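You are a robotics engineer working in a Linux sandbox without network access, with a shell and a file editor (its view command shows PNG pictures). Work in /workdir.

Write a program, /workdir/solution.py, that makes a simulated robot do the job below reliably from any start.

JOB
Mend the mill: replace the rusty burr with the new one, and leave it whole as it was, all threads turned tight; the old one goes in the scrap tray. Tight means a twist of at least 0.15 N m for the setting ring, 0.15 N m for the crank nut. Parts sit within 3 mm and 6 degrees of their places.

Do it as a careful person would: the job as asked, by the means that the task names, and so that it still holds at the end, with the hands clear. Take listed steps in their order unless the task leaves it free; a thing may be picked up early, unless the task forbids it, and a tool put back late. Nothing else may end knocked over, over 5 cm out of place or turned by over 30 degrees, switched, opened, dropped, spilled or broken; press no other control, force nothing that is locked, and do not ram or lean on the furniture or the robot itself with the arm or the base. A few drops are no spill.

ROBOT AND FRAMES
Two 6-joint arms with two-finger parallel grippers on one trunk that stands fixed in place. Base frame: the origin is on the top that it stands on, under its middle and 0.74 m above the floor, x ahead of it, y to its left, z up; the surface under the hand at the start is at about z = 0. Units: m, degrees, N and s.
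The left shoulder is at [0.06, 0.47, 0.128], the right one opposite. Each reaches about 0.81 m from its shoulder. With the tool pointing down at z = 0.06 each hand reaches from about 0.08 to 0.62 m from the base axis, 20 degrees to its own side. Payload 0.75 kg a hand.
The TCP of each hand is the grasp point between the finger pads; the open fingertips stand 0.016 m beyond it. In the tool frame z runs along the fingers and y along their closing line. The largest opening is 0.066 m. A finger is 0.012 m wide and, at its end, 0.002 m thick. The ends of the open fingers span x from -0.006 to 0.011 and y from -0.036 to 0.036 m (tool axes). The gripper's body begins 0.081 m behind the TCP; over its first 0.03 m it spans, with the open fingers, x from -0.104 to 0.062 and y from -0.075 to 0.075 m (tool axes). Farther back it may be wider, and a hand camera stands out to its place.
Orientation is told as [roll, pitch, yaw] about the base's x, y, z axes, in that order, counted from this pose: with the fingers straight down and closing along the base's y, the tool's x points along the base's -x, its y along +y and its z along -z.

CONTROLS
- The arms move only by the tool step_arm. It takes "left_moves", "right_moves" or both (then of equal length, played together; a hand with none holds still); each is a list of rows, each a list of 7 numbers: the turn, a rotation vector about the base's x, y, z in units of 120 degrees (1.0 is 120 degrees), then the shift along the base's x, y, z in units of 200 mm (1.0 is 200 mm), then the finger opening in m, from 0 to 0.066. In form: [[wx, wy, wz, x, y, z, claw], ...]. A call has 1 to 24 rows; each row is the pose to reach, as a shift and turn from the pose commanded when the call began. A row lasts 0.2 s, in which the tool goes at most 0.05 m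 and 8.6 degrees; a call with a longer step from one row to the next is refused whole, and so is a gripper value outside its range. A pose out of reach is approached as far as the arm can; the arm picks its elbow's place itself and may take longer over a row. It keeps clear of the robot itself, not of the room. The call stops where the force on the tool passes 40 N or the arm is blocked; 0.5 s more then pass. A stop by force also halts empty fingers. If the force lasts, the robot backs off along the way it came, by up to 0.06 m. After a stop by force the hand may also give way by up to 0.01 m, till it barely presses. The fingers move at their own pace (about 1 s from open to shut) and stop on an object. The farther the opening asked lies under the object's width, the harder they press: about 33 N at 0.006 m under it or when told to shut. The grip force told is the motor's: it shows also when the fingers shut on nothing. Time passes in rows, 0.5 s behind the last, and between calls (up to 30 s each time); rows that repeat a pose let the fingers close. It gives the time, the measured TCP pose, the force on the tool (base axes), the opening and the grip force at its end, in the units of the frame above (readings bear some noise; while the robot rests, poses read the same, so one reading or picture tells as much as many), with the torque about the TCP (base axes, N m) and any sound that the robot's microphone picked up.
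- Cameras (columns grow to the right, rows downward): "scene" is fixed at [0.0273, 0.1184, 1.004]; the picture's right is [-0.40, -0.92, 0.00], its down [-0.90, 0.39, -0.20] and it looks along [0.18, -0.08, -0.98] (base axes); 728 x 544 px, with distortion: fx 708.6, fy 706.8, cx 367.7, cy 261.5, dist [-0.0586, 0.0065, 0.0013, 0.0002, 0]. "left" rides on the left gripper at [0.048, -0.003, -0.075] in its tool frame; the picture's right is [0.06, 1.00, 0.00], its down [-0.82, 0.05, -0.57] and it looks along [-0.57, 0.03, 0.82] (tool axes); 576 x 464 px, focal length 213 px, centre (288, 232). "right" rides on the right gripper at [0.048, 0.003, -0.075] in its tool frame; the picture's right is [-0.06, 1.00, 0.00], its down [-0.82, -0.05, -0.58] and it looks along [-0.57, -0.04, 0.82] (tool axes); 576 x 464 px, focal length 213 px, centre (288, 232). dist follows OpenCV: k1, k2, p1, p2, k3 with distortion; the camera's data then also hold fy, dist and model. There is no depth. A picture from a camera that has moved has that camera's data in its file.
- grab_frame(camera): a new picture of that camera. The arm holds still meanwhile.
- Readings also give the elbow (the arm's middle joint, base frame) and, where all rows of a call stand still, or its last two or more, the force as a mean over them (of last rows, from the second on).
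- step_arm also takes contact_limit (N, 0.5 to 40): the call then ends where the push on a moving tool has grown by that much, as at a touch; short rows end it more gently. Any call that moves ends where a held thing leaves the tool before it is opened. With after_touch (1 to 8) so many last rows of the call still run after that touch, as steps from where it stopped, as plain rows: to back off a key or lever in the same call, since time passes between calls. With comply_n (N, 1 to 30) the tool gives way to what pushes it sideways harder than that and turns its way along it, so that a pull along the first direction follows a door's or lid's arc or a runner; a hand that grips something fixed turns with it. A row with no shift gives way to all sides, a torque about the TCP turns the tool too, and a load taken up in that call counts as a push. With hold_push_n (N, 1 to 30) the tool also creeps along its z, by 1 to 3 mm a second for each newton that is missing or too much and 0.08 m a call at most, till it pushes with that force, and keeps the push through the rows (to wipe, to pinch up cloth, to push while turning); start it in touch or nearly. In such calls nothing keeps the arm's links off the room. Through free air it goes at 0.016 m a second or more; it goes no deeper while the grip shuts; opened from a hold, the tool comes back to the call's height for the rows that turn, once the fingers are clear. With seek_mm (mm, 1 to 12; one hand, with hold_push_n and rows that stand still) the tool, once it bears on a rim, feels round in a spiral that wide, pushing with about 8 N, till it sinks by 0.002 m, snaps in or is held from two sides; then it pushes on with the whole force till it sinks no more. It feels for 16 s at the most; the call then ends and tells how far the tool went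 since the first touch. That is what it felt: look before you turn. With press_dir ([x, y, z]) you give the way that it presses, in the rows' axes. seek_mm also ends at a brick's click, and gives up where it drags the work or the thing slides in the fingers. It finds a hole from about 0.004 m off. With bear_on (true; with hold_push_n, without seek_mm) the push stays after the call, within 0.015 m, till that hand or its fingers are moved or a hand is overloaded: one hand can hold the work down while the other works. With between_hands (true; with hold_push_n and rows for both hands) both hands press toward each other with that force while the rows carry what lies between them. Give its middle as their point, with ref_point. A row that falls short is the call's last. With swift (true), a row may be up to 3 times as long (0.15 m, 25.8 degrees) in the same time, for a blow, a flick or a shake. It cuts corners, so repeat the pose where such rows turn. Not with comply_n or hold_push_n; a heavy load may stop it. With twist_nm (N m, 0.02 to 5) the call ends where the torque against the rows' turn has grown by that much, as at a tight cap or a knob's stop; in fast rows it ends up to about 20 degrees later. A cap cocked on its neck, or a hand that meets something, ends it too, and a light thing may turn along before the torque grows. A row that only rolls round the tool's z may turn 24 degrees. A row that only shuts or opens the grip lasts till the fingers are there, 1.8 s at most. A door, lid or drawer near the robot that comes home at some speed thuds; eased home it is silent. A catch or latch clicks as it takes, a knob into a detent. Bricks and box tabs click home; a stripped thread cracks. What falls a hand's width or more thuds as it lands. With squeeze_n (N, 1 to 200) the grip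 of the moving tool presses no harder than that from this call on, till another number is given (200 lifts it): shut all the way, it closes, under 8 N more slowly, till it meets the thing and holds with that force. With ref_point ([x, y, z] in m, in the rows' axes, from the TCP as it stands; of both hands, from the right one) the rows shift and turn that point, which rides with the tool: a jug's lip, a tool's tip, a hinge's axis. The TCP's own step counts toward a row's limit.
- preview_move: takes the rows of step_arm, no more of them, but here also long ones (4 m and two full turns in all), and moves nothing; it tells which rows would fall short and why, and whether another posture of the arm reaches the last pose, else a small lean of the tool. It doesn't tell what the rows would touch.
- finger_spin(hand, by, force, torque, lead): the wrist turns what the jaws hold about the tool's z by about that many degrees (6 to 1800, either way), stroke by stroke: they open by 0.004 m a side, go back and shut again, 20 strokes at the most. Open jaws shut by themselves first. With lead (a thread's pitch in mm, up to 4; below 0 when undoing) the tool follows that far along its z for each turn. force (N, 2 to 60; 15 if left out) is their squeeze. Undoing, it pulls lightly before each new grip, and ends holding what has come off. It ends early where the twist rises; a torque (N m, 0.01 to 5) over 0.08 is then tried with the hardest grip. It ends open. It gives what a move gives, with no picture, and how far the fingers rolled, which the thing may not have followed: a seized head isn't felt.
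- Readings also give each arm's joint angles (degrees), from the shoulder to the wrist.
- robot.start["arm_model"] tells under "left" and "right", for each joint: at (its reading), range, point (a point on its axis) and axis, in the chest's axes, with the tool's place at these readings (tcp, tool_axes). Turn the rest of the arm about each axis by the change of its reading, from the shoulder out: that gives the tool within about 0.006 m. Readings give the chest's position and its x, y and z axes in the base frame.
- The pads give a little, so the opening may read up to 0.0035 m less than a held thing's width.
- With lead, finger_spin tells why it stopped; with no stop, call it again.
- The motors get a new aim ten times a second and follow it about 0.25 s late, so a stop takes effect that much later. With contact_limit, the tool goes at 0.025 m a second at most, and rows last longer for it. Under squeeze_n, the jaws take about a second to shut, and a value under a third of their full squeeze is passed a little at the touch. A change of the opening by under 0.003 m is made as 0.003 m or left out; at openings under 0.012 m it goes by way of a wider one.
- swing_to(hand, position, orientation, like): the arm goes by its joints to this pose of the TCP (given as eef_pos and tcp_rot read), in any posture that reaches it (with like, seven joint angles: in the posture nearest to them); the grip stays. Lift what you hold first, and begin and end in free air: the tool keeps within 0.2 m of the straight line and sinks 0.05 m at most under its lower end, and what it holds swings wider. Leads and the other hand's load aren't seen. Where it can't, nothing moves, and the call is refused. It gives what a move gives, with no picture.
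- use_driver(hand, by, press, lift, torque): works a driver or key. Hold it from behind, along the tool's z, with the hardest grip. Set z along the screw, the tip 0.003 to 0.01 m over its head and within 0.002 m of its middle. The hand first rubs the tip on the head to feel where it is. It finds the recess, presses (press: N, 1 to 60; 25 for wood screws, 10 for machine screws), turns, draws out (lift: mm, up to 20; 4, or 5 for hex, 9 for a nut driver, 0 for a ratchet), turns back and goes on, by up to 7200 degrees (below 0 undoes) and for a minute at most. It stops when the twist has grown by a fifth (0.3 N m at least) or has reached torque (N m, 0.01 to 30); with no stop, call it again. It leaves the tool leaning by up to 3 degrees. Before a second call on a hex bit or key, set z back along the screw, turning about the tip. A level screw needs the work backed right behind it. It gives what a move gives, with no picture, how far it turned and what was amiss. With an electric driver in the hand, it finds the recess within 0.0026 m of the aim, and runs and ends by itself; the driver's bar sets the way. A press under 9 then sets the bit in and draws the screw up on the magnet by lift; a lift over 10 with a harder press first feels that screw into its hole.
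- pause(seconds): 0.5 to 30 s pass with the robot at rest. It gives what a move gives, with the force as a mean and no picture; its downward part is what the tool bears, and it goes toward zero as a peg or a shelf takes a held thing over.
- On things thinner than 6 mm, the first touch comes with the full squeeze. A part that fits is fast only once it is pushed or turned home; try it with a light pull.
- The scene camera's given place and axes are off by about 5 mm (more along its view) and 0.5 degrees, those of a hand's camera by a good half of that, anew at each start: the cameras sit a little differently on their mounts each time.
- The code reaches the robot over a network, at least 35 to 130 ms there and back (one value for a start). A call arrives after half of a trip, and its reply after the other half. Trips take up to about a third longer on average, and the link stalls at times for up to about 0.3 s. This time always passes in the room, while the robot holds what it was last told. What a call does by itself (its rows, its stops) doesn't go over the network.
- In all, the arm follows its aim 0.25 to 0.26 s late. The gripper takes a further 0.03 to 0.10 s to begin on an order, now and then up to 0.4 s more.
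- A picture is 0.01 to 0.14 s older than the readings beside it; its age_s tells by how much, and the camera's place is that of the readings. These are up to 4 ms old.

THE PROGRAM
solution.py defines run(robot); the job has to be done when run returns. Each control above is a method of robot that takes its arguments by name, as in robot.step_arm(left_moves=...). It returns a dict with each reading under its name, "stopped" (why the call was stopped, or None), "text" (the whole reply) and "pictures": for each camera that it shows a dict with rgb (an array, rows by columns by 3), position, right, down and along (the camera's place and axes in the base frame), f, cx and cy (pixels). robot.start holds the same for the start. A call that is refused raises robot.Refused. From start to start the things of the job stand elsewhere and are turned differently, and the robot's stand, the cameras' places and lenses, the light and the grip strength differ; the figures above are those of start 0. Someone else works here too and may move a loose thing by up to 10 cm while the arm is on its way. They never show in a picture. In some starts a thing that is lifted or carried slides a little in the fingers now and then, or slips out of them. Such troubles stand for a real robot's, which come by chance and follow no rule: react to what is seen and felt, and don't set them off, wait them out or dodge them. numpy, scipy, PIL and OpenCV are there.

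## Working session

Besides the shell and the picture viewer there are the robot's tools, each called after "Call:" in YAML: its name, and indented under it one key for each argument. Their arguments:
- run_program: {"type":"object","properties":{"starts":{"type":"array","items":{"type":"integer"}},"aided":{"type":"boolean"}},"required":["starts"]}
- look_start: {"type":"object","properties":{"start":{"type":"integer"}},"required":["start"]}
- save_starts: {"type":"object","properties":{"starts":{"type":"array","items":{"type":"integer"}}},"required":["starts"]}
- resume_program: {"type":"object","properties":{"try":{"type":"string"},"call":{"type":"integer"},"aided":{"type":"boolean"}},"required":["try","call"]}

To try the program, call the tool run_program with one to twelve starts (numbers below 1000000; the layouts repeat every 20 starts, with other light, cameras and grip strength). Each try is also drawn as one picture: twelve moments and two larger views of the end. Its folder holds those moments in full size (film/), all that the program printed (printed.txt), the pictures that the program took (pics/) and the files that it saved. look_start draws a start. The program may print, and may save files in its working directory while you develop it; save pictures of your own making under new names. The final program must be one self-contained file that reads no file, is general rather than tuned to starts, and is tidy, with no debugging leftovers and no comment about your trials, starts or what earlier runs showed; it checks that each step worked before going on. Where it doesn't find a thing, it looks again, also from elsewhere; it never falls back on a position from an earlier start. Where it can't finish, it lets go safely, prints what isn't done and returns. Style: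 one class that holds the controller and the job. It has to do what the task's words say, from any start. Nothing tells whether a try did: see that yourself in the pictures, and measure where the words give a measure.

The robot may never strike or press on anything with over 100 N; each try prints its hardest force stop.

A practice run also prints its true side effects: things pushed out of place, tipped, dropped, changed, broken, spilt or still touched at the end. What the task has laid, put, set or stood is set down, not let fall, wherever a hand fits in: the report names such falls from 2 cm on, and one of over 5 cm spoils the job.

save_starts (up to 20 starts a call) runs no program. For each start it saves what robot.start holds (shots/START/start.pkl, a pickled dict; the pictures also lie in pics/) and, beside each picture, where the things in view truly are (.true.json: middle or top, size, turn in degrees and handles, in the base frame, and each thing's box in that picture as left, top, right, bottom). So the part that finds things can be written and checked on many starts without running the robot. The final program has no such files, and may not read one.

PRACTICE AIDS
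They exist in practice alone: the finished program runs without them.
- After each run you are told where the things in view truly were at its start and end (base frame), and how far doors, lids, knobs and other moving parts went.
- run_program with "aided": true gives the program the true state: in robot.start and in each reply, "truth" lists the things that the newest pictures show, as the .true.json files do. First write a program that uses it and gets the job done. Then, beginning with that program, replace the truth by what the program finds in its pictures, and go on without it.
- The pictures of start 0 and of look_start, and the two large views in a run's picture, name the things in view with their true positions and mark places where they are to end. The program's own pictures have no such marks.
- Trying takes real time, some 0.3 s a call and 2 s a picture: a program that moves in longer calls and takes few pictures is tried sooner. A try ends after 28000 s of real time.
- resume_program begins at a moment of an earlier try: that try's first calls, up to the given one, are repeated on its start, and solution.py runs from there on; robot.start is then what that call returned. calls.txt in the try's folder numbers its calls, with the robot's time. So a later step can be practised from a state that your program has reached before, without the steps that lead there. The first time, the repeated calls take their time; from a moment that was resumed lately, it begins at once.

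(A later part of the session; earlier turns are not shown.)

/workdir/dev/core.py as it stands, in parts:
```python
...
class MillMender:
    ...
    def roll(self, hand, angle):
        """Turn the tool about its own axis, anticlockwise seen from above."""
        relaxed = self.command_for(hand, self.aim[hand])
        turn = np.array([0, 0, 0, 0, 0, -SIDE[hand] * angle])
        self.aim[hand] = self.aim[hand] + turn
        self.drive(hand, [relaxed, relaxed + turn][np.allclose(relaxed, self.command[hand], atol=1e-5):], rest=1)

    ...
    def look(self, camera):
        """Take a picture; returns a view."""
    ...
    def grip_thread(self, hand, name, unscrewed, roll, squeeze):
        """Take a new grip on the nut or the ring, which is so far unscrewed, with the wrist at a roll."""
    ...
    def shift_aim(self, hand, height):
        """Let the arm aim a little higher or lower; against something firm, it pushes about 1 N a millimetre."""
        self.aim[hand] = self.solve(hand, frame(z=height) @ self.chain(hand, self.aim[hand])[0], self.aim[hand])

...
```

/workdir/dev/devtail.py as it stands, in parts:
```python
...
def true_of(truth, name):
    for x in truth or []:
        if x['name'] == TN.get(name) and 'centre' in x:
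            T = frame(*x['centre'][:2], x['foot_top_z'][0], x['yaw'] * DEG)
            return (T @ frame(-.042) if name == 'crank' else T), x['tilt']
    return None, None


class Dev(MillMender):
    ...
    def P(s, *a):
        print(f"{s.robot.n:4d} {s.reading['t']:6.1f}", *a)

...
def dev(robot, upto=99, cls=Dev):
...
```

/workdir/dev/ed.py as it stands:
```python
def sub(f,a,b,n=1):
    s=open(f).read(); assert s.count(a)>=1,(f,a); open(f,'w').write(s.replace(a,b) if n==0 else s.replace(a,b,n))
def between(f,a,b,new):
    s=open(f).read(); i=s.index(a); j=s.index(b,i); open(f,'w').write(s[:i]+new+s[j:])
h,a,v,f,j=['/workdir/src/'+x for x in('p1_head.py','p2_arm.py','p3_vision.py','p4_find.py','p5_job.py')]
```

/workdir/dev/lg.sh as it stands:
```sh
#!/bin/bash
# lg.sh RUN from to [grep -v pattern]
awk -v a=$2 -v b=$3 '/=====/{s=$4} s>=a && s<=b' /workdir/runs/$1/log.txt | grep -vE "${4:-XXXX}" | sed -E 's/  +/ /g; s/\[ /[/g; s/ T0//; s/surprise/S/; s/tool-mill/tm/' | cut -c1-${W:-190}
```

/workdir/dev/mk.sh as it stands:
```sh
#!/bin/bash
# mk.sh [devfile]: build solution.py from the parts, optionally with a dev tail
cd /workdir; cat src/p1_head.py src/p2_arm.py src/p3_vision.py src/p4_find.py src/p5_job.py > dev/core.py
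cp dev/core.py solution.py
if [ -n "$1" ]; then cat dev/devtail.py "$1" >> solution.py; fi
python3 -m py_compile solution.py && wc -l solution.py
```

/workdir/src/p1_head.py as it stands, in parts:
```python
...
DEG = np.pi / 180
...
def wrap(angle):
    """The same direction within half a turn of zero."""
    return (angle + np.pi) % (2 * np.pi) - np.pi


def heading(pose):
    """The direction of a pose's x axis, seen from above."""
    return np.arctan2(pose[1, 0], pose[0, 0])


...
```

View /workdir/v/a.png

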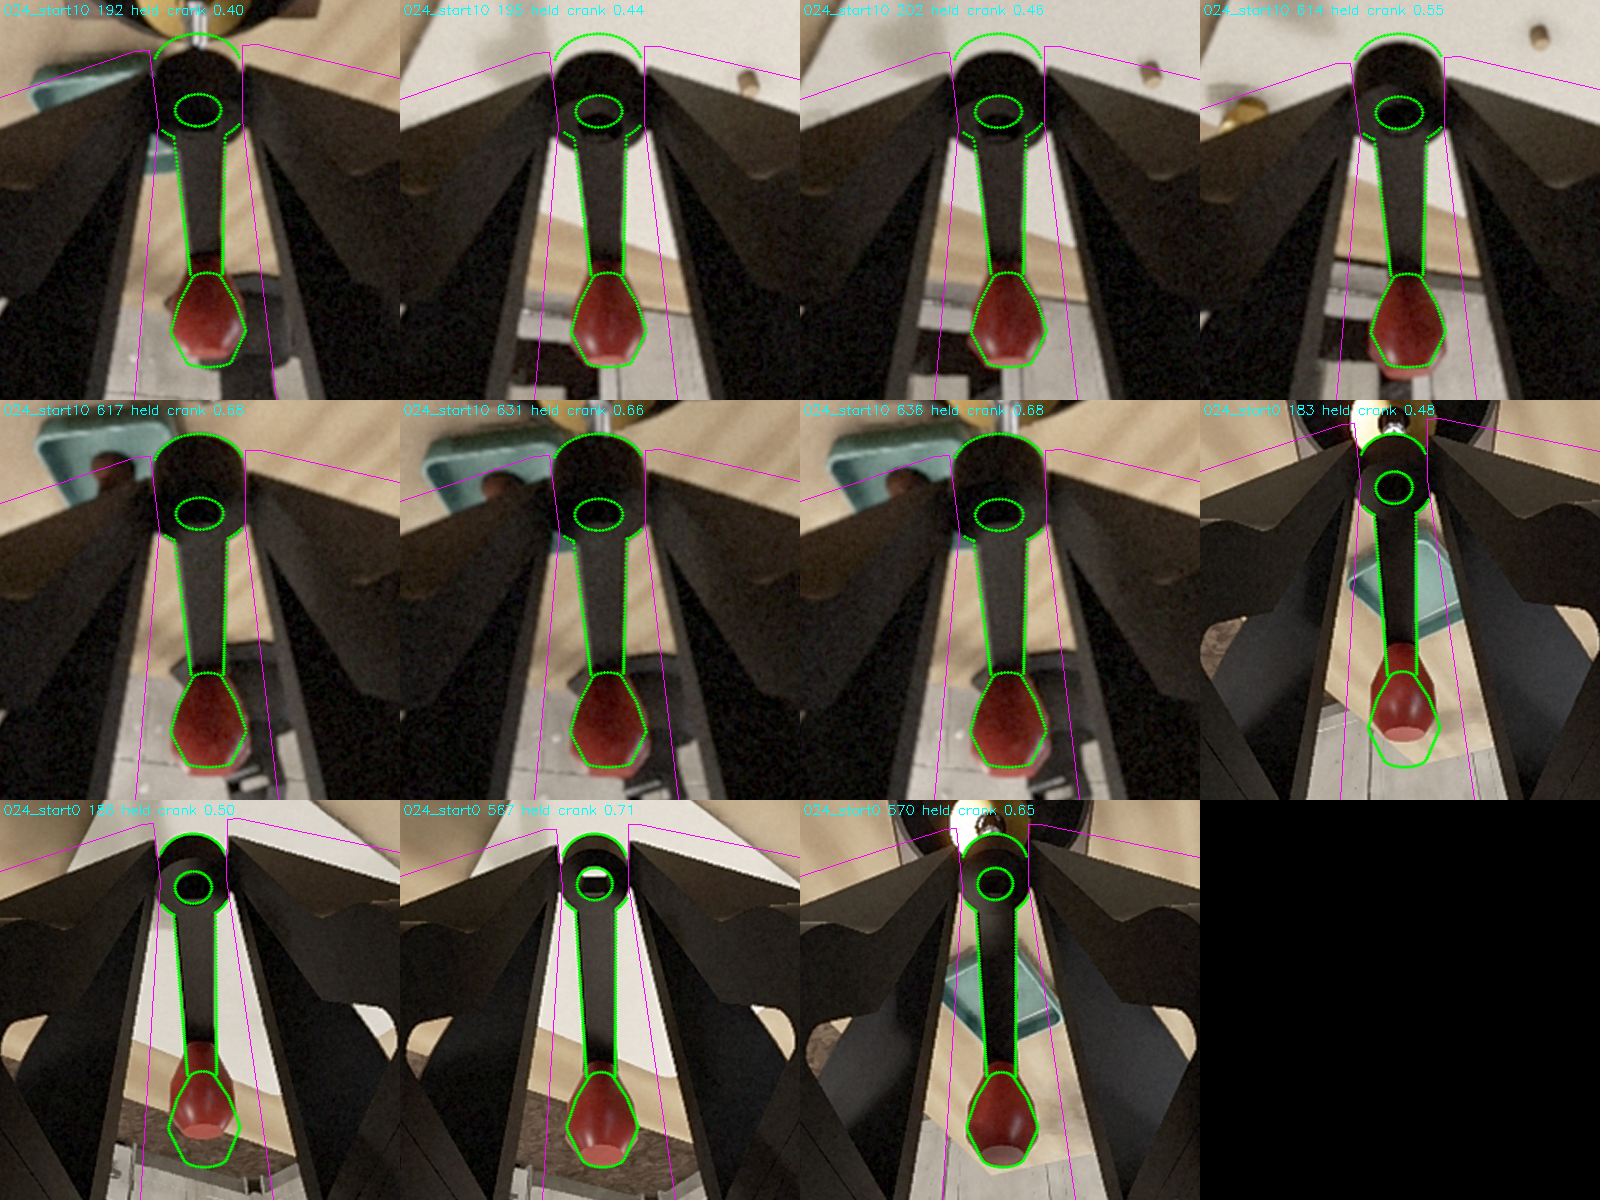

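```bash
cd /workdir; W=150 dev/lg.sh 024_start0 2 13 "undo|screw t|mill r|grip t|there|CHECK" | grep -v "^ *[0-9]* [0-9.]* settle [0-4] " | head -150
```

```text
 159 214.9 ===== 2 take off the crank
 163 222.2 crank r q0.71 at [203.7 2.3 137.0] y63.2 t6.6 err [-7.2 1.7 10.0] ey0.2 T7
 170 230.0 settle 5 [0.3 2.5 -1.1] -> [0.2 0.3 -0.8] rot 0.2
 178 238.2 settle 6 [-0.2 1.4 2.9] -> [-0.2 -0.3 -0.5] rot 0.4
 180 241.0 slide at [204.5 2.2 147.1] y63.2 t0.2 tm [-0.1 0.4 164.9] roll -11 F [-1.1, -3.5, -2.6] Tz 0.01 w 0.0188 g 23.2 off [0.0 0.8] goal 148.0
 181 242.0 slide at [204.5 1.4 156.6] y63.2 t0.0 tm [-0.1 -0.3 174.4] roll -11 F [-0.8, -3.8, -3.5] Tz -0.01 w 0.0188 g 22.5 off [0.1 0.0] goal 159.0
 182 243.0 slide at [204.6 0.9 170.4] y63.2 t0.0 tm [0.0 -0.8 188.2] roll -11 F [-2.3, -7.7, -3.0] Tz 0.01 w 0.0188 g 22.6 off [0.2 -0.4] goal 170.0
 183 243.0 held crank r q0.48 at [205.2 2.5 170.9] y63.0 t1.1 err [-5.7 1.9 9.9] ey-0.0 T7 change [1.7 -0.1 0.4 0.1 1.0 -0.3]
 187 248.7 held crank r q0.50 at [242.5 -333.7 72.8] y36.3 t0.2 err [-5.0 2.6 12.8] ey-0.7 T7 change [-0.2 -0.0 0.7 -0.0 -0.3 0.2]
 189 252.5 down crank at [244.6 -334.8 9.1] y36.2 t0.2
 194 257.8 ===== 3 take off the ring
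 209 278.5 break tm [1.0 -0.1 143.6] roll -122 F [-1.2, -2.2, 8.3] Tz -0.08 w 0.0292 g 32.9
 210 279.5 break tm [1.1 0.2 143.6] roll -107 F [-0.4, -2.3, 9.0] Tz -0.06 w 0.0292 g 32.8
 211 280.5 break tm [1.2 0.5 143.7] roll -92 F [0.0, -0.1, 7.6] Tz -0.03 w 0.0292 g 33.2
 212 281.5 break tm [1.2 0.7 143.7] roll -77 F [0.7, 0.2, 8.7] Tz -0.02 w 0.0292 g 32.8
 250 333.8 settle 6 [2.4 2.4 4.7] -> [0.0 0.3 -0.4] rot 0.1
 262 348.7 slide at [202.0 -1.4 142.9] y-125.5 t0.1 tm [-0.3 -1.0 158.5] roll 160 F [-1.0, -0.2, -2.8] Tz 0.03 w 0.0288 g 20.8 off [0.1 -0.4] goal 146
 263 349.9 slide at [202.1 -1.4 156.6] y-125.4 t0.2 tm [-0.3 -1.0 172.2] roll 160 F [-0.7, -3.5, -2.2] Tz 0.01 w 0.0288 g 20.8 off [0.2 -0.4] goal 158
 264 351.1 slide at [202.2 -1.0 167.2] y-125.4 t0.1 tm [-0.2 -0.6 182.7] roll 160 F [-1.3, -4.1, -2.3] Tz -0.01 w 0.0288 g 20.9 off [0.3 -0.0] goal 17
 265 351.1 held ring r q0.36 at [202.3 -0.4 166.4] y-125.4 t0.9 err [-5.7 3.6 -1.6] rel [1.2 1.4 -1.6] change [-0.7 0.1 -0.7 0.1 0.8 -0.1]
 270 360.7 held ring r q0.31 at [240.9 -184.3 69.0] y27.2 t0.3 err [-6.1 1.7 -0.0] rel [0.8 -0.5 -0.0] change [-0.2 0.0 -1.0 0.0 0.2 0.0]
 272 364.5 down ring at [243.7 -183.8 9.9] y27.2 t0.4
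 277 368.6 ===== 4 take off the spring
 290 386.5 slide at [202.8 -0.1 121.8] y73.7 t0.2 tm [0.4 0.6 141.7] roll -1 F [0.2, -0.1, -2.2] Tz 0.0 w 0.015 g 9.9 off [0.2 -0.1] goal 123.6
 291 388.2 slide at [202.8 -0.2 131.9] y73.7 t0.3 tm [0.5 0.5 151.8] roll -1 F [0.4, 0.3, -1.9] Tz 0.02 w 0.0149 g 10.0 off [0.3 -0.3] goal 135.2
 292 389.5 slide at [202.7 0.5 143.7] y73.7 t0.2 tm [0.4 1.2 163.6] roll -1 F [0.0, -0.7, -1.8] Tz -0.03 w 0.0149 g 9.5 off [0.2 0.4] goal 146.8
 293 391.0 slide at [203.1 0.3 155.2] y73.8 t0.2 tm [0.8 1.0 175.1] roll -1 F [-1.9, -4.3, -2.7] Tz 0.02 w 0.0149 g 9.3 off [0.5 0.2] goal 158.4
 294 392.5 slide at [202.5 -0.4 165.2] y73.9 t0.3 tm [0.1 0.3 185.1] roll -1 F [-1.3, -4.0, -1.7] Tz 0.0 w 0.0149 g 9.9 off [-0.0 -0.5] goal 170.0
 295 392.5 held spring r q0.51 at [202.8 0.5 165.1] y74.1 t0.1 err [-6.2 2.5 -0.9] rel [0.1 0.6 -0.9] T1 change [0.5 0.0 -0.6 0.1 -0.2 0.2]
 299 397.6 held spring r q0.65 at [365.8 -173.4 72.1] y44.3 t0.8 err [-3.2 4.6 1.1] rel [3.1 2.7 1.1] T1 change [1.9 0.1 -1.0 -0.1 -0.6 -0.1]
 301 401.3 down spring at [365.1 -173.4 8.1] y44.3 t0.7
 306 405.3 ===== 5 take off the rusty burr
 310 413.8 mill l q0.93 at [216.7 6.1 -5.2] y67.6 t1.9 err [8.7 8.1 -5.2] ey1.6 S 1.78
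 312 417.9 mill l q0.98 at [198.7 -4.2 -0.2] y66.3 t0.5 err [-9.3 -2.2 -0.2] ey0.3 S 4.31
 314 421.9 mill l q0.90 at [205.7 -3.8 -0.9] y65.9 t0.5 err [-2.3 -1.8 -0.9] ey-0.1 S 16.73
 316 425.9 mill l q0.94 at [205.1 -2.8 0.2] y65.7 t0.0 err [-2.9 -0.8 0.2] ey-0.3 S 2.79
 318 429.4 mill l q0.96 at [207.1 -1.3 0.2] y65.9 t0.2 err [-0.9 0.7 0.2] ey-0.1 S 8.93
 320 432.4 mill l q0.93 at [204.6 -3.8 0.9] y65.8 t0.1 err [-3.4 -1.8 0.9] ey-0.2 S 6.07
 322 434.6 mill l q0.70 at [206.2 -3.1 -1.6] y66.0 t0.1 err [-1.8 -1.1 -1.6] ey-0.0 S 15.19
 324 436.8 mill l q0.90 at [205.8 -3.4 0.3] y65.8 t0.1 err [-2.2 -1.4 0.3] ey-0.2 S 1.0
 324 436.8 cal [-0.25, -0.98, 0.19, 1.74, -0.48, -1.5, 0.06, 0.05, 0.15] [-0.8 4.6 -0.2] [0.31, -0.12, 0.01] mill [205.7 -3.0 65.9]
 328 439.8 mill l q0.89 at [205.7 -3.1 0.1] y65.9 t0.1 err [-2.3 -1.1 0.1] ey-0.1 S 0.88
 335 447.8 mill l q0.90 at [206.4 -3.7 0.1] y66.0 t0.3 err [-1.6 -1.7 0.1] ey0.0 S 10.11
 343 456.1 settle 8 [-1.2 0.8 4.4] -> [-0.5 0.1 0.2] rot 0.1
 345 459.2 slide at [205.9 -2.2 79.4] y-73.0 t0.5 tm [0.0 0.1 125.2] roll 1 F [0.6, -0.2, -3.9] Tz -0.01 w 0.0186 g 22.0 off [-0.1 0.6] goal 81.8
 346 460.6 slide at [205.6 -2.0 88.1] y-72.9 t0.7 tm [-0.2 0.1 133.9] roll 1 F [-0.4, -1.8, -3.7] Tz -0.03 w 0.0186 g 22.4 off [-0.4 0.8] goal 93.5
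 347 461.8 slide at [205.5 -2.1 97.2] y-73.0 t0.8 tm [-0.2 -0.1 143.0] roll 1 F [0.0, -0.3, -4.5] Tz -0.01 w 0.0186 g 22.0 off [-0.4 0.6] goal 105.3
 348 461.8 mill l q0.85 at [205.5 -2.8 -0.3] y66.0 t0.1 err [-2.5 -0.8 -0.3] ey-0.0 S 3.36
 348 461.8 held rusty burr l q0.67 at [205.8 -3.0 96.4] y-73.3 t0.2 err [-2.2 -2.0 -0.6] rel [0.4 -1.5 -0.6] change [1.0 -0.3 -0.8 -0.1 -0.6 -0.3]
 352 466.7 held rusty burr l q0.80 at [289.7 190.8 71.3] y-50.6 t0.6 err [-1.3 -2.2 0.3] rel [1.3 -1.7 0.3] change [0.3 -0.1 0.2 -0.0 -0.3 -0.1]
 354 470.4 down rusty burr at [290.4 190.9 4.7] y-50.3 t0.3
 361 478.4 ===== 6 put on the new burr
 364 483.3 inspect new burr r q0.55 at [316.2 -211.1 9.2] y-0.6 t1.1 err [-4.8 -1.1 1.2] rel [-2.1 -0.6 1.2]
 366 488.5 inspect new burr r q0.42 at [317.7 -209.8 12.2] y-1.1 t0.9 err [-3.3 0.2 4.2] rel [-0.7 0.6 4.2]
 366 488.5 inspected new burr r q0.54 at [316.9 -210.7 13.3] y-1.6 t0.4 err [-4.1 -0.7 5.3] rel [-1.5 -0.2 5.3]
 376 500.4 held new burr r q0.84 at [317.4 -211.1 66.3] y45.5 t0.5 err [-3.6 -0.1 4.3] rel [-1.0 0.4 4.3] change [1.8 -0.2 -1.3 0.0 -1.0 0.1]
 379 505.0 held new burr r q0.81 at [204.6 -1.6 183.1] y73.0 t0.3 err [-2.4 1.4 2.1] rel [0.8 1.8 2.1] change [-0.1 0.0 -0.0 0.2 0.2 0.0]
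 383 509.4 slide at [205.4 -1.9 149.9] y72.8 t0.2 tm [0.1 -0.2 195.4] roll -2 F [2.7, 8.8, 1.1] Tz -0.02 w 0.0186 g 22.6 off [0.6 0.5] goal 152.3
 384 510.9 slide at [205.5 -2.2 138.1] y72.6 t0.2 tm [0.2 -0.5 183.6] roll -2 F [2.9, 10.2, 0.3] Tz 0.0 w 0.0186 g 22.8 off [0.7 0.3] goal 140.8
 385 512.3 slide at [205.7 -2.4 125.7] y72.4 t0.2 tm [0.2 -0.9 171.1] roll -2 F [1.7, 8.4, 1.0] Tz 0.01 w 0.0186 g 23.4 off [0.9 0.1] goal 129.3
 386 513.7 slide at [205.9 -1.3 120.0] y72.3 t0.4 tm [0.5 -0.1 165.4] roll -2 F [0.9, 2.2, 1.0] Tz -0.03 w 0.0186 g 22.8 off [1.2 1.2] goal 117.8
 387 515.1 slide at [205.8 -2.3 106.0] y72.1 t0.0 tm [0.5 -0.7 151.4] roll -2 F [1.9, 3.8, 0.9] Tz -0.02 w 0.0186 g 22.7 off [1.1 0.2] goal 106.3
 388 516.5 slide at [206.4 -1.6 93.9] y71.9 t0.1 tm [0.9 0.0 139.3] roll -3 F [-0.5, -4.5, -0.6] Tz 0.04 w 0.0186 g 22.6 off [1.6 0.8] goal 94.8
 389 518.1 slide at [206.6 -1.2 85.9] y71.7 t0.2 tm [1.0 0.2 131.3] roll -3 F [-0.3, -1.2, 2.5] Tz 0.03 w 0.0186 g 22.4 off [1.8 1.2] goal 83.3
 390 519.4 slide at [206.1 -2.0 73.0] y71.7 t0.2 tm [0.7 -0.6 118.4] roll -3 F [-0.6, -1.7, -0.6] Tz 0.01 w 0.0186 g 22.7 off [1.3 0.4] goal 71.8
 391 520.4 slide at [206.3 -1.9 71.2] y71.5 t0.3 tm [0.8 -0.5 116.7] roll -3 F [0.6, 0.7, 11.9] Tz 0.02 w 0.0186 g 22.2 off [1.5 0.5] goal 66.0
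 395 524.2 ===== 7 put on the spring
 400 533.9 inspect spring r q0.43 at [362.1 -180.5 3.3] y44.7 t1.3 err [-4.9 -3.5 -4.7] rel [-1.7 -3.1 -4.7]
 402 539.3 inspect spring r q0.45 at [366.9 -175.7 3.5] y44.5 t1.1 err [-0.1 1.3 -4.5] rel [3.2 1.7 -4.5]
 402 539.3 inspected spring r q0.47 at [365.0 -177.6 13.4] y44.2 t2.9 err [-2.0 -0.6 5.4] rel [1.2 -0.2 5.4]
 414 553.4 held spring r q0.53 at [366.3 -174.9 95.7] y44.4 t2.4 err [-2.7 0.1 4.7] rel [0.6 0.5 4.7] T1 change [0.5 -0.3 -0.2 -0.1 0.2 -0.0]
 417 558.1 held spring r q0.47 at [205.5 0.1 178.7] y72.9 t0.0 err [-1.5 1.1 1.7] rel [1.5 1.4 1.7] T2 change [0.2 -0.2 -0.6 -0.0 0.1 -0.0]
 423 564.2 settle 5 [0.3 1.7 -1.3] -> [0.1 0.0 -0.7] rot 0.1
 424 565.9 slide at [205.6 -0.6 154.6] y72.8 t0.4 tm [-0.2 0.7 174.3] roll -1 F [1.6, 4.4, 2.2] Tz 0.01 w 0.0148 g 10.1 off [0.6 1.7] goal 153.1
 425 567.1 slide at [205.4 -1.4 142.8] y72.7 t0.2 tm [-0.4 -0.1 162.5] roll -2 F [0.5, 0.0, 0.1] Tz 0.02 w 0.0148 g 10.2 off [0.4 0.9] goal 141.8
 426 568.5 slide at [206.0 -1.3 132.5] y72.5 t0.3 tm [0.2 -0.1 152.3] roll -2 F [-0.2, 0.1, 1.7] Tz 0.01 w 0.0148 g 9.7 off [1.0 1.0] goal 130.5
 427 569.9 slide at [206.1 -1.9 122.0] y72.5 t0.1 tm [0.4 -0.5 141.8] roll -2 F [0.0, 1.7, 1.7] Tz 0.0 w 0.0148 g 9.8 off [1.1 0.5] goal 119.3
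 428 571.3 slide at [206.3 -1.3 113.9] y72.3 t0.4 tm [0.5 -0.1 133.6] roll -2 F [0.1, 0.5, 8.7] Tz -0.04 w 0.0149 g 9.8 off [1.3 1.0] goal 108.0
 432 575.2 ===== 8 put on the ring
 436 582.6 inspect ring r q0.71 at [245.2 -185.2 14.9] y26.8 t3.9 err [-3.8 -0.2 6.9] rel [-0.8 0.1 6.9]
 438 588.0 inspect ring r q0.57 at [246.2 -185.6 10.5] y26.5 t0.9 err [-2.8 -0.6 2.5] rel [0.2 -0.3 2.5]
 438 588.0 inspected ring r q0.55 at [245.3 -185.8 12.7] y26.9 t1.7 err [-3.7 -0.8 4.7] rel [-0.7 -0.5 4.7]
 448 599.4 settle 5 [-0.2 0.7 0.9] -> [-0.3 0.1 -1.1] rot 0.2
 451 602.9 held ring r q0.74 at [243.6 -185.7 95.9] y42.3 t1.4 err [-3.4 -0.7 1.9] rel [-0.4 -0.4 1.9] change [1.3 -0.2 -1.6 -0.2 -0.4 0.2]
 454 607.2 held ring r q0.65 at [202.4 -0.9 177.6] y72.1 t0.1 err [-2.6 1.1 1.6] rel [0.4 1.6 1.6] T1 change [-0.2 0.0 0.3 0.1 -0.3 -0.5]
 463 616.4 settle 8 [-1.9 1.8 0.7] -> [0.5 0.2 0.8] rot 0.2
 464 617.6 slide at [205.4 -2.4 154.9] y71.8 t0.1 tm [0.1 -0.2 172.5] roll -2 F [1.8, 5.1, 1.3] Tz -0.03 w 0.0295 g 22.9 off [0.3 0.1] goal 154.9
 465 619.0 slide at [205.8 -2.0 144.0] y71.7 t0.2 tm [0.4 0.3 161.5] roll -2 F [0.9, 3.3, 1.6] Tz 0.0 w 0.0295 g 22.8 off [0.7 0.5] goal 143.9
 466 620.5 slide at [205.8 -1.8 135.7] y71.6 t0.3 tm [0.5 0.4 153.2] roll -2 F [1.0, 1.9, 1.6] Tz -0.03 w 0.0295 g 22.7 off [0.7 0.7] goal 133.0
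 467 621.5 slide at [206.4 -2.0 133.2] y71.4 t0.5 tm [1.1 0.2 150.7] roll -2 F [-1.4, -5.7, 7.5] Tz 0.01 w 0.0295 g 22.6 off [1.4 0.5] goal 127.5
 484 639.8 settle 8 [1.2 1.7 2.5] -> [0.0 -1.1 -1.8] rot 0.2
 519 690.2 settle 5 [0.4 0.2 3.4] -> [-0.0 0.2 1.2] rot 0.1
 544 716.1 tighten tm [-0.2 0.1 142.4] roll 54 F [-0.8, -2.5, 11.6] Tz 0.23 w 0.0285 g 32.8
 545 717.1 tighten tm [-0.1 0.1 142.4] roll 50 F [-0.1, -0.4, 9.5] Tz 0.35 w 0.0285 g 32.8
 546 718.1 tighten tm [0.1 0.0 142.3] roll 46 F [-1.4, -6.0, 8.1] Tz 0.42 w 0.0285 g 32.7
 550 722.1 ===== 10 put on the crank
 554 728.4 inspect crank r q0.60 at [240.0 -334.5 8.4] y34.9 t3.1 err [-5.0 0.2 0.4] ey-1.1
 556 734.0 inspect crank r q0.64 at [242.0 -334.4 9.7] y35.0 t0.1 err [-3.0 0.3 1.7] ey-1.0
 556 734.0 inspected crank r q0.53 at [240.3 -334.6 13.1] y35.8 t3.7 err [-4.7 0.1 5.1] ey-0.2
 567 746.0 held crank r q0.71 at [242.0 -334.2 95.6] y34.9 t3.3 err [-4.6 1.9 3.6] ey-0.1 T4 change [2.1 -0.1 -1.3 0.2 -1.6 -1.1]
 570 751.6 held crank r q0.65 at [205.0 -0.5 173.1] y65.9 t0.5 err [-1.9 0.9 0.1] ey-0.1 T1 change [0.2 0.0 -0.5 0.3 -0.1 -0.0]
 577 758.7 settle 6 [0.4 1.5 -4.1] -> [0.2 0.1 -0.9] rot 0.1
 578 760.1 slide at [205.8 -1.2 153.6] y65.7 t0.2 tm [-0.3 0.1 173.7] roll -7 F [2.5, 6.1, 1.5] Tz 0.01 w 0.0188 g 22.4 off [0.4 1.2] goal 153.7
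 579 761.5 slide at [206.4 -1.5 142.6] y65.6 t0.2 tm [0.3 -0.1 162.7] roll -7 F [2.1, 5.8, 1.8] Tz -0.04 w 0.0188 g 22.5 off [1.0 0.9] goal 143.4
 580 762.9 slide at [206.5 -1.5 137.4] y65.6 t0.7 tm [0.3 -0.2 157.4] roll -7 F [2.6, 5.8, 9.3] Tz 0.04 w 0.0188 g 22.8 off [1.0 1.0] goal 133.0
 584 766.8 ===== 11 put on the nut
 589 776.3 inspect nut r q0.65 at [360.0 -334.8 12.1] y24.1 t1.0 err [-5.0 0.2 4.1] rel [-2.4 0.6 4.1]
 591 781.7 inspect nut r q0.56 at [361.2 -335.2 12.2] y23.0 t0.9 err [-3.8 -0.2 4.2] rel [-1.2 0.3 4.2]
 591 781.7 inspected nut r q0.64 at [360.6 -335.6 13.7] y23.3 t1.1 err [-4.4 -0.6 5.7] rel [-1.8 -0.2 5.7]
 603 795.0 held nut r q0.97 at [361.8 -334.1 92.1] y23.9 t0.8 err [-4.2 -0.1 4.1] rel [-1.6 0.4 4.1] change [1.4 -0.2 -1.3 0.1 -0.0 -0.0]
 606 800.8 held nut r q0.95 at [205.2 0.7 174.5] y72.7 t0.2 err [-1.8 0.7 1.5] rel [1.0 1.2 1.5] T1 change [-0.0 0.0 0.2 0.1 -0.5 -0.3]
 610 805.3 slide at [206.3 -1.6 155.5] y72.6 t0.1 tm [0.6 0.1 176.7] roll -1 F [1.8, 7.1, 4.4] Tz 0.03 w 0.0232 g 22.7 off [1.1 0.9] goal 154.5
 611 806.1 slide at [206.4 -1.5 155.4] y72.6 t0.3 tm [0.6 0.1 176.7] roll -2 F [2.9, 6.9, 5.4] Tz 0.0 w 0.0232 g 22.6 off [1.2 0.9] goal 149.8
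 628 824.1 settle 8 [1.2 0.9 2.1] -> [0.1 0.4 2.1] rot 0.2
 645 846.2 settle 8 [0.1 0.6 6.0] -> [0.6 -0.0 0.2] rot 0.3
 674 885.3 settle 7 [-0.8 0.8 5.2] -> [0.5 -0.1 0.5] rot 0.2
 688 904.3 settle 5 [1.0 0.2 8.0] -> [-0.0 0.3 -0.3] rot 0.3
 702 923.3 settle 5 [-0.1 0.9 3.6] -> [0.3 0.1 1.0] rot 0.2
 719 945.4 settle 8 [0.1 0.1 8.1] -> [0.9 -0.3 0.7] rot 0.0
 744 973.0 tighten tm [0.2 -0.4 169.3] roll 54 F [-1.6, -2.5, 10.6] Tz 0.12 w 0.0227 g 32.8
 745 974.0 tighten tm [0.3 -0.3 169.1] roll 50 F [-1.4, -5.5, 6.4] Tz 0.19 w 0.0229 g 32.4
 746 975.0 tighten tm [0.3 -0.2 169.1] roll 46 F [-2.5, -6.8, 4.4] Tz 0.25 w 0.0229 g 32.8
 747 976.0 tighten tm [0.3 -0.2 169.0] roll 42 F [-0.6, -4.7, 7.0] Tz 0.24 w 0.0229 g 33.0
 748 977.1 tighten tm [0.3 -0.1 169.0] roll 38 F [-1.3, -7.3, 4.5] Tz 0.26 w 0.0229 g 33.1
 749 978.1 tighten tm [0.3 0.0 168.9] roll 34 F [-1.1, -8.0, 4.2] Tz 0.27 w 0.0228 g 33.1
 750 979.1 tighten tm [0.4 0.0 168.9] roll 30 F [-0.9, -1.7, 8.4] Tz 0.32 w 0.0228 g 33.1
 751 980.1 tighten tm [0.4 0.1 168.9] roll 26 F [-1.6, -1.5, 6.8] Tz 0.35 w 0.0228 g 32.5
 761 989.6 settle 5 [0.1 1.0 6.6] -> [-0.1 0.2 -1.4] rot 0.1
 763 990.8 crank r q0.55 at [205.5 -2.5 136.7] y58.4 t0.5 err [-1.9 -0.5 -0.3] ey-0.6
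 763 990.8 centre tm [-0.1 0.1 170.1] roll -9 F [-1.3, -4.8, -1.1] Tz -0.01 w 0.0227 g 33.2 turned -7.3
 765 992.4 crank r q0.57 at [205.5 -2.2 136.7] y58.7 t0.8 err [-1.8 -1.2 -0.3] ey-0.3
 765 992.4 centre tm [0.2 -0.1 170.1] roll -6 F [-1.1, -0.9, 11.0] Tz -0.25 w 0.0228 g 32.6 turned -6.9
 767 993.7 crank r q0.61 at [205.5 -2.5 136.6] y59.5 t1.0 err [-1.5 -1.1 -0.4] ey-0.5
 767 993.7 centre tm [0.1 -0.1 170.1] roll -3 F [-1.8, -4.5, 3.1] Tz -0.29 w 0.0228 g 33.5 turned -6.2
 769 995.1 crank r q0.60 at [206.0 -2.6 136.8] y60.8 t1.0 err [-1.6 -0.9 -0.2] ey-0.2
 769 995.1 centre tm [0.1 0.4 170.1] roll 0 F [-1.0, -3.9, 6.1] Tz -0.24 w 0.0228 g 32.5 turned -4.9
 771 996.4 crank r q0.53 at [206.3 -3.3 136.3] y62.8 t0.6 err [-1.0 -2.2 -0.7] ey0.8
 771 996.4 centre tm [0.1 0.4 170.0] roll 3 F [0.9, 3.2, 10.2] Tz -0.22 w 0.0228 g 32.9 turned -2.9
 773 997.8 crank r q0.52 at [206.2 -2.7 136.9] y62.7 t1.2 err [-1.0 -1.7 -0.1] ey0.7
 773 997.8 centre tm [0.2 0.7 169.7] roll 6 F [0.8, 4.5, 9.9] Tz -0.16 w 0.0228 g 32.9 turned -3.1
 775 999.1 crank r q0.53 at [206.2 -3.4 136.4] y63.3 t2.3 err [-1.8 -2.0 -0.6] ey0.3
 775 999.1 centre tm [0.3 0.8 169.6] roll 9 F [-0.4, -0.7, 4.2] Tz -0.18 w 0.0229 g 32.5 turned -2.4
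 777 1000.5 crank r q0.64 at [205.3 -2.9 136.6] y63.7 t2.7 err [-2.3 -1.2 -0.4] ey-0.3
 777 1000.5 centre tm [0.5 0.9 169.5] roll 12 F [0.9, 3.2, 9.0] Tz -0.26 w 0.0229 g 33.6 turned -2.0
 779 1001.8 crank r q0.62 at [205.5 -3.0 136.7] y66.2 t3.1 err [-1.4 -1.7 -0.3] ey0.2
 779 1001.8 centre tm [0.2 0.8 169.4] roll 15 F [-0.9, -1.6, 4.6] Tz -0.25 w 0.0228 g 33.7 turned 0.4
 783 1005.8 ===== 13 check the mill
 787 1009.4 crank r q0.62 at [204.8 -3.5 136.7] y66.3 t1.0 err [-2.7 -1.8 -0.3] ey-0.7
```

```bash
cd /workdir; grep "CHECKPOINT after 11" runs/024_start0/log.txt runs/024_start3/log.txt;  W=130 dev/lg.sh 024_start3 12 12 "mill r|settle|grip t|crank r" | tail -36; W=130 dev/lg.sh 024_start0 9 9 "mill r|settle|grip t|crank r" | tail -16
cat > dev/t4.py <<'E'


class D2(Dev):
    def note(s, tag, view, pose, q, **k):
        Dev.note(s, tag, view, pose, q, **k)
        if tag in ('tighten', 'centre', 'probe') or tag == 'screw' and k['turned'] < 60 * DEG:
            s.look('right'); T = s.robot.truth; m = true_of(T, 'mill')[0]
            rel = lambda n: round(wrap(heading(true_of(T, n)[0]) - heading(m)) / DEG)
            s.P('     TRUE mill', round(heading(m) / DEG), 'nut', rel('nut'), 'crank', rel('crank'), 'tilt', true_of(T, 'crank')[1])


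def run(robot):
    m = dev(robot, 13, D2); h = 'right'
    for way in (-1, 1):
        m.grip_thread(h, 'nut', 0.0, 0.0, 200); m.shift_aim(h, -0.012)
        for i in range(14 if way < 0 else 24):
            m.roll(h, way * 3 * DEG); m.note('probe', None, None, 0, hand=h)
E
dev/mk.sh dev/t4.py
```

```text
runs/024_start0/log.txt: 615  810.1 CHECKPOINT after 11
runs/024_start3/log.txt: 616  827.4 CHECKPOINT after 11
 691 928.3 screw tm [0.4 0.6 168.7] roll -58 F [0.6, -1.0, 2.6] Tz 0.02 w 0.0229 g 22.8 turned 651.6
 692 930.1 screw tm [-0.1 0.0 168.6] roll -160 F [-1.4, -2.8, 3.8] Tz 0.04 w 0.0229 g 22.5 turned 549.6
 705 947.7 screw tm [-0.8 1.1 169.3] roll 52 F [0.3, 0.0, 5.6] Tz 0.03 w 0.0229 g 22.5 turned 439.6
 706 949.5 screw tm [0.1 0.5 168.9] roll -58 F [0.8, 0.6, 7.9] Tz 0.05 w 0.0229 g 22.6 turned 329.6
 707 951.4 screw tm [-0.3 0.2 168.8] roll -160 F [-1.6, -2.2, 5.3] Tz 0.01 w 0.0229 g 23.1 turned 227.7
 720 968.9 screw tm [-0.7 1.6 170.0] roll 52 F [0.4, 0.4, 1.6] Tz 0.03 w 0.0231 g 22.3 turned 117.7
 721 970.0 screw tm [-0.4 1.7 170.0] roll 34 F [-1.2, -1.2, 2.1] Tz 0.05 w 0.0231 g 22.9 turned 100.0
 722 971.0 screw tm [-0.3 1.8 170.0] roll 24 F [-0.1, -0.4, 2.5] Tz 0.07 w 0.0231 g 23.0 turned 90.0
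 723 972.0 screw tm [-0.3 1.3 169.9] roll 14 F [0.0, 1.8, 4.5] Tz 0.04 w 0.0231 g 22.9 turned 80.0
 724 973.1 screw tm [-0.1 1.3 169.9] roll 4 F [0.7, 1.2, 3.1] Tz 0.03 w 0.0231 g 22.8 turned 70.0
 725 974.1 screw tm [-0.0 1.2 169.9] roll -6 F [0.6, 2.1, 4.5] Tz 0.05 w 0.0231 g 22.4 turned 60.0
 726 975.1 screw tm [0.2 1.2 169.8] roll -16 F [0.0, 1.2, 5.3] Tz 0.05 w 0.0231 g 22.5 turned 50.0
 727 976.2 screw tm [0.6 1.3 170.0] roll -26 F [-1.9, -4.3, 1.3] Tz 0.05 w 0.0231 g 22.2 turned 40.0
 728 977.2 screw tm [0.8 1.1 170.0] roll -36 F [-1.2, -4.7, -0.2] Tz 0.08 w 0.0231 g 22.7 turned 30.0
 729 978.2 screw tm [0.8 1.0 169.9] roll -46 F [-0.7, -4.1, 3.0] Tz 0.04 w 0.0231 g 23.1 turned 20.0
 730 979.3 screw tm [0.9 0.8 169.9] roll -56 F [-1.0, -4.1, 1.7] Tz 0.03 w 0.0231 g 23.2 turned 10.0
 731 980.3 screw tm [0.9 0.7 169.8] roll -66 F [-1.1, -5.4, 0.7] Tz 0.06 w 0.0231 g 22.7 turned -0.0
 732 981.3 screw tm [0.9 0.6 169.8] roll -76 F [-1.9, -4.9, 0.3] Tz 0.08 w 0.0231 g 22.9 turned -10.0
 733 982.4 screw tm [0.9 0.4 169.8] roll -86 F [-1.9, -5.2, -1.0] Tz 0.16 w 0.0231 g 23.2 turned -20.0
 748 999.2 tighten tm [-0.4 0.0 169.2] roll 58 F [0.0, -2.9, 12.7] Tz 0.11 w 0.0228 g 33.0
 749 1000.2 tighten tm [-0.4 0.0 169.1] roll 54 F [0.6, -0.4, 13.7] Tz 0.15 w 0.0228 g 33.2
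 750 1001.2 tighten tm [-0.4 0.1 169.1] roll 50 F [-2.2, -7.0, 6.0] Tz 0.19 w 0.0228 g 32.1
 751 1002.3 tighten tm [-0.4 0.1 169.1] roll 46 F [-1.8, -9.2, 5.8] Tz 0.25 w 0.0228 g 33.0
 752 1003.3 tighten tm [-0.4 0.1 169.1] roll 42 F [-1.6, -1.4, 10.1] Tz 0.25 w 0.0228 g 33.2
 753 1004.3 tighten tm [-0.3 0.1 169.0] roll 38 F [-3.0, -10.3, 6.4] Tz 0.24 w 0.0229 g 33.1
 754 1005.3 tighten tm [-0.5 0.5 168.8] roll 34 F [-2.4, -8.9, 5.4] Tz 0.29 w 0.0228 g 33.0
 755 1006.4 tighten tm [-0.5 0.5 168.8] roll 30 F [-1.8, -6.5, 6.6] Tz 0.35 w 0.0228 g 32.5
 769 1019.2 centre tm [-0.2 -0.0 169.3] roll 50 F [-0.8, -3.5, 0.0] Tz -0.01 w 0.0229 g 32.5 turned -8.0
 771 1021.0 centre tm [-0.4 -0.3 169.2] roll 53 F [-0.7, -2.1, 10.7] Tz -0.25 w 0.0228 g 33.1 turned -7.6
 773 1022.4 centre tm [-0.6 -0.2 169.4] roll 56 F [-3.9, -6.9, 5.8] Tz -0.26 w 0.0228 g 33.2 turned -6.5
 775 1023.8 centre tm [-0.2 -0.1 169.4] roll 59 F [-2.7, -7.9, 4.4] Tz -0.19 w 0.0229 g 32.5 turned -4.2
 777 1025.3 centre tm [-0.3 0.1 169.4] roll 62 F [-2.5, -7.5, 5.3] Tz -0.21 w 0.0229 g 32.8 turned -2.9
 779 1026.7 centre tm [-0.4 0.1 169.2] roll 65 F [-3.1, -10.6, 4.6] Tz -0.18 w 0.0229 g 33.0 turned -3.3
 781 1028.1 centre tm [-0.1 0.2 169.2] roll 68 F [-2.8, -6.7, 5.9] Tz -0.14 w 0.0229 g 32.6 turned -2.3
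 783 1029.7 centre tm [-0.2 0.1 169.0] roll 71 F [-2.7, -5.2, 5.7] Tz -0.13 w 0.0229 g 32.8 turned -1.1
 787 1033.8 CHECKPOINT after 12
 522 694.0 screw tm [1.1 -0.0 144.9] roll 123 F [-0.4, 0.4, 9.0] Tz 0.03 w 0.0295 g 22.1 turned 90.0
 523 695.0 screw tm [1.1 -0.0 144.8] roll 113 F [-1.0, 1.1, 6.0] Tz 0.03 w 0.0295 g 21.7 turned 80.0
 524 696.0 screw tm [1.1 0.1 144.8] roll 103 F [-0.5, -1.8, 5.5] Tz 0.0 w 0.0295 g 22.6 turned 70.0
 525 697.0 screw tm [1.2 0.1 144.8] roll 93 F [-0.2, 0.3, 6.1] Tz 0.04 w 0.0295 g 22.4 turned 60.0
 526 698.0 screw tm [1.2 0.2 144.7] roll 83 F [0.2, 0.8, 6.0] Tz 0.01 w 0.0295 g 22.3 turned 50.0
 527 699.0 screw tm [1.2 0.2 144.7] roll 73 F [-1.6, -3.1, 2.8] Tz 0.01 w 0.0295 g 22.1 turned 40.0
 528 700.0 screw tm [1.2 0.3 144.6] roll 63 F [-0.4, -0.6, 3.6] Tz 0.04 w 0.0295 g 21.8 turned 30.0
 529 701.0 screw tm [1.3 0.3 144.6] roll 53 F [0.1, 0.4, 3.5] Tz 0.04 w 0.0294 g 22.7 turned 20.0
 530 702.0 screw tm [1.1 0.5 144.3] roll 43 F [0.0, 1.2, 6.1] Tz 0.03 w 0.0294 g 22.3 turned 10.0
 531 703.1 screw tm [1.1 0.6 144.3] roll 33 F [0.7, 0.4, 4.1] Tz 0.06 w 0.0294 g 22.2 turned -0.0
 532 704.1 screw tm [1.2 0.6 144.2] roll 23 F [0.4, 0.6, 4.0] Tz 0.1 w 0.0294 g 22.3 turned -10.0
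 533 705.1 screw tm [1.2 0.8 144.2] roll 13 F [1.4, 2.9, 6.0] Tz 0.18 w 0.0295 g 22.0 turned -20.0
 544 716.1 tighten tm [-0.2 0.1 142.4] roll 54 F [-0.8, -2.5, 11.6] Tz 0.23 w 0.0285 g 32.8
 545 717.1 tighten tm [-0.1 0.1 142.4] roll 50 F [-0.1, -0.4, 9.5] Tz 0.35 w 0.0285 g 32.8
 546 718.1 tighten tm [0.1 0.0 142.3] roll 46 F [-1.4, -6.0, 8.1] Tz 0.42 w 0.0285 g 32.7
 550 722.1 CHECKPOINT after 9
1332 solution.py
```

Call:
resume_program:
  try: "024_start3"
  call: 616
  aided: true

```text
start 3: the program crashed; ended at 827 s after 0 calls; force stops 0; side effects: none; picture: runs/025_start3/film.png
truly, at the start (base frame, m): spice mill box middle [0.224, -0.005, 0.08], turned 118.0 degrees; new burr middle [0.115, -0.154, 0.021], turned -96.0 degrees; mill spring middle [0.224, -0.005, 0.12], turned 118.0 degrees; mill crank middle [0.204, 0.032, 0.157], turned 118.0 degrees; setting ring middle [0.224, -0.005, 0.132], turned 118.0 degrees; crank nut middle [0.224, -0.005, 0.161], turned 118.0 degrees; rusty burr middle [0.224, -0.005, 0.091], turned 118.0 degrees; scrap tray top [0.151, 0.165, 0.004], turned 95.0 degrees; scrap tray middle [0.151, 0.165, 0.012], turned 95.0 degrees; mill parts board middle [0.262, -0.241, 0.009], turned 88.0 degrees
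truly, at the end (base frame, m): spice mill box middle [0.224, -0.006, 0.08], turned 119.0 degrees; new burr middle [0.224, -0.006, 0.091], turned -105.0 degrees; mill spring middle [0.224, -0.006, 0.12], turned 112.0 degrees; mill crank middle [0.202, 0.032, 0.153], turned 119.0 degrees; setting ring middle [0.224, -0.006, 0.132], turned 46.0 degrees; crank nut middle [0.224, -0.005, 0.166], turned 37.0 degrees; rusty burr middle [0.152, 0.168, 0.025], turned 118.0 degrees; scrap tray top [0.151, 0.165, 0.004], turned 95.0 degrees; scrap tray middle [0.151, 0.165, 0.012], turned 95.0 degrees; mill parts board middle [0.263, -0.24, 0.009], turned 88.0 degrees
Traceback (most recent call last):
  File "solution.py", line 1328, in run
    m = dev(robot, 13, D2); h = 'right'
  File "solution.py", line 1300, in dev
    f = sorted(glob.glob(f"/workdir/runs/*/ck_{robot.start['t']:.1f}_{robot.start['right_eef_pos'][0]:.4f}.pkl"))[0]
        ~~~~~~~~~~~~~~~~~~~~~~~~~~~~~~~~~~~~~~~~~~~~~~~~~~~~~~~~~~~~~~~~~~~~~~~~~~~~~~~~~~~~~~~~~~~~~~~~~~~~~~~~~^^^
IndexError: list index out of range
```

```bash
cd /workdir; ls runs/024_start3 runs/025_start3; sed -n 614,618p runs/024_start3/calls.txt; cat runs/025_start3/printed.txt | head; ls runs/021_start10
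```

```text
runs/024_start3:
calls.txt
ck_1033.8_0.2260.pkl
ck_1043.1_0.3403.pkl
ck_206.3_0.3189.pkl
ck_244.2_0.1989.pkl
ck_353.4_0.3257.pkl
ck_38.6_0.3399.pkl
ck_388.0_0.2343.pkl
ck_459.4_0.3403.pkl
ck_516.1_0.2267.pkl
ck_568.7_0.2273.pkl
ck_613.2_0.2264.pkl
ck_715.1_0.2251.pkl
ck_782.9_0.2260.pkl
ck_827.4_0.2263.pkl
film
film.png
log.txt
notes.pkl
pics
printed.txt
solution.py

runs/025_start3:
calls.txt
film
film.png
log.txt
printed.txt
solution.py
614 825.5 s step_arm
615 826.5 s step_arm
616 827.4 s step_arm
617 828.2 s step_arm
618 829.0 s step_arm
Traceback (most recent call last):
  File "solution.py", line 1328, in run
    m = dev(robot, 13, D2); h = 'right'
  File "solution.py", line 1300, in dev
    f = sorted(glob.glob(f"/workdir/runs/*/ck_{robot.start['t']:.1f}_{robot.start['right_eef_pos'][0]:.4f}.pkl"))[0]
        ~~~~~~~~~~~~~~~~~~~~~~~~~~~~~~~~~~~~~~~~~~~~~~~~~~~~~~~~~~~~~~~~~~~~~~~~~~~~~~~~~~~~~~~~~~~~~~~~~~~~~~~~~^^^
calls.txt
ck_229.3_0.4110.pkl
ck_37.5_0.3426.pkl
film
film.png
log.txt
notes.pkl
pics
printed.txt
solution.py
```

```bash
cd /workdir; python3 - <<'E'
exec(open('/workdir/dev/ed.py').read())
between('dev/devtail.py',"        f = sorted(glob.glob(","        first, n, state","""        key = lambda f: abs(float(f.split('_')[-2]) - robot.start['t']) + 1e3 * abs(float(f.split('_')[-1][:-4]) - robot.start['right_eef_pos'][0])
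        f = min(glob.glob('/workdir/runs/*/ck_*.pkl'), key=key); print('resume', f, robot.start['t'], robot.start['right_eef_pos'], key(f))
""")
E
dev/mk.sh dev/t4.py
```

```text
1333 solution.py
```

Call:
resume_program:
  try: "024_start3"
  call: 616
  aided: true

```text
start 3: the program ran to its end; ended at 1086 s after 268 calls; force stops 0; side effects: ml nut is still touched; picture: runs/026_start3/film.png
truly, at the start (base frame, m): spice mill box middle [0.224, -0.005, 0.08], turned 118.0 degrees; new burr middle [0.115, -0.154, 0.021], turned -96.0 degrees; mill spring middle [0.224, -0.005, 0.12], turned 118.0 degrees; mill crank middle [0.204, 0.032, 0.157], turned 118.0 degrees; setting ring middle [0.224, -0.005, 0.132], turned 118.0 degrees; crank nut middle [0.224, -0.005, 0.161], turned 118.0 degrees; rusty burr middle [0.224, -0.005, 0.091], turned 118.0 degrees; scrap tray top [0.151, 0.165, 0.004], turned 95.0 degrees; scrap tray middle [0.151, 0.165, 0.012], turned 95.0 degrees; mill parts board middle [0.262, -0.241, 0.009], turned 88.0 degrees
truly, at the end (base frame, m): spice mill box middle [0.221, -0.005, 0.08], turned 121.0 degrees; new burr middle [0.222, -0.005, 0.091], turned -103.0 degrees; mill crank middle [0.182, 0.012, 0.157], turned 157.0 degrees; setting ring middle [0.221, -0.005, 0.132], turned 87.0 degrees; crank nut middle [0.221, -0.005, 0.161], turned 38.0 degrees; rusty burr middle [0.152, 0.168, 0.025], turned 118.0 degrees; scrap tray top [0.151, 0.165, 0.004], turned 95.0 degrees; scrap tray middle [0.151, 0.165, 0.012], turned 95.0 degrees; mill parts board middle [0.263, -0.24, 0.009], turned 88.0 degrees
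```

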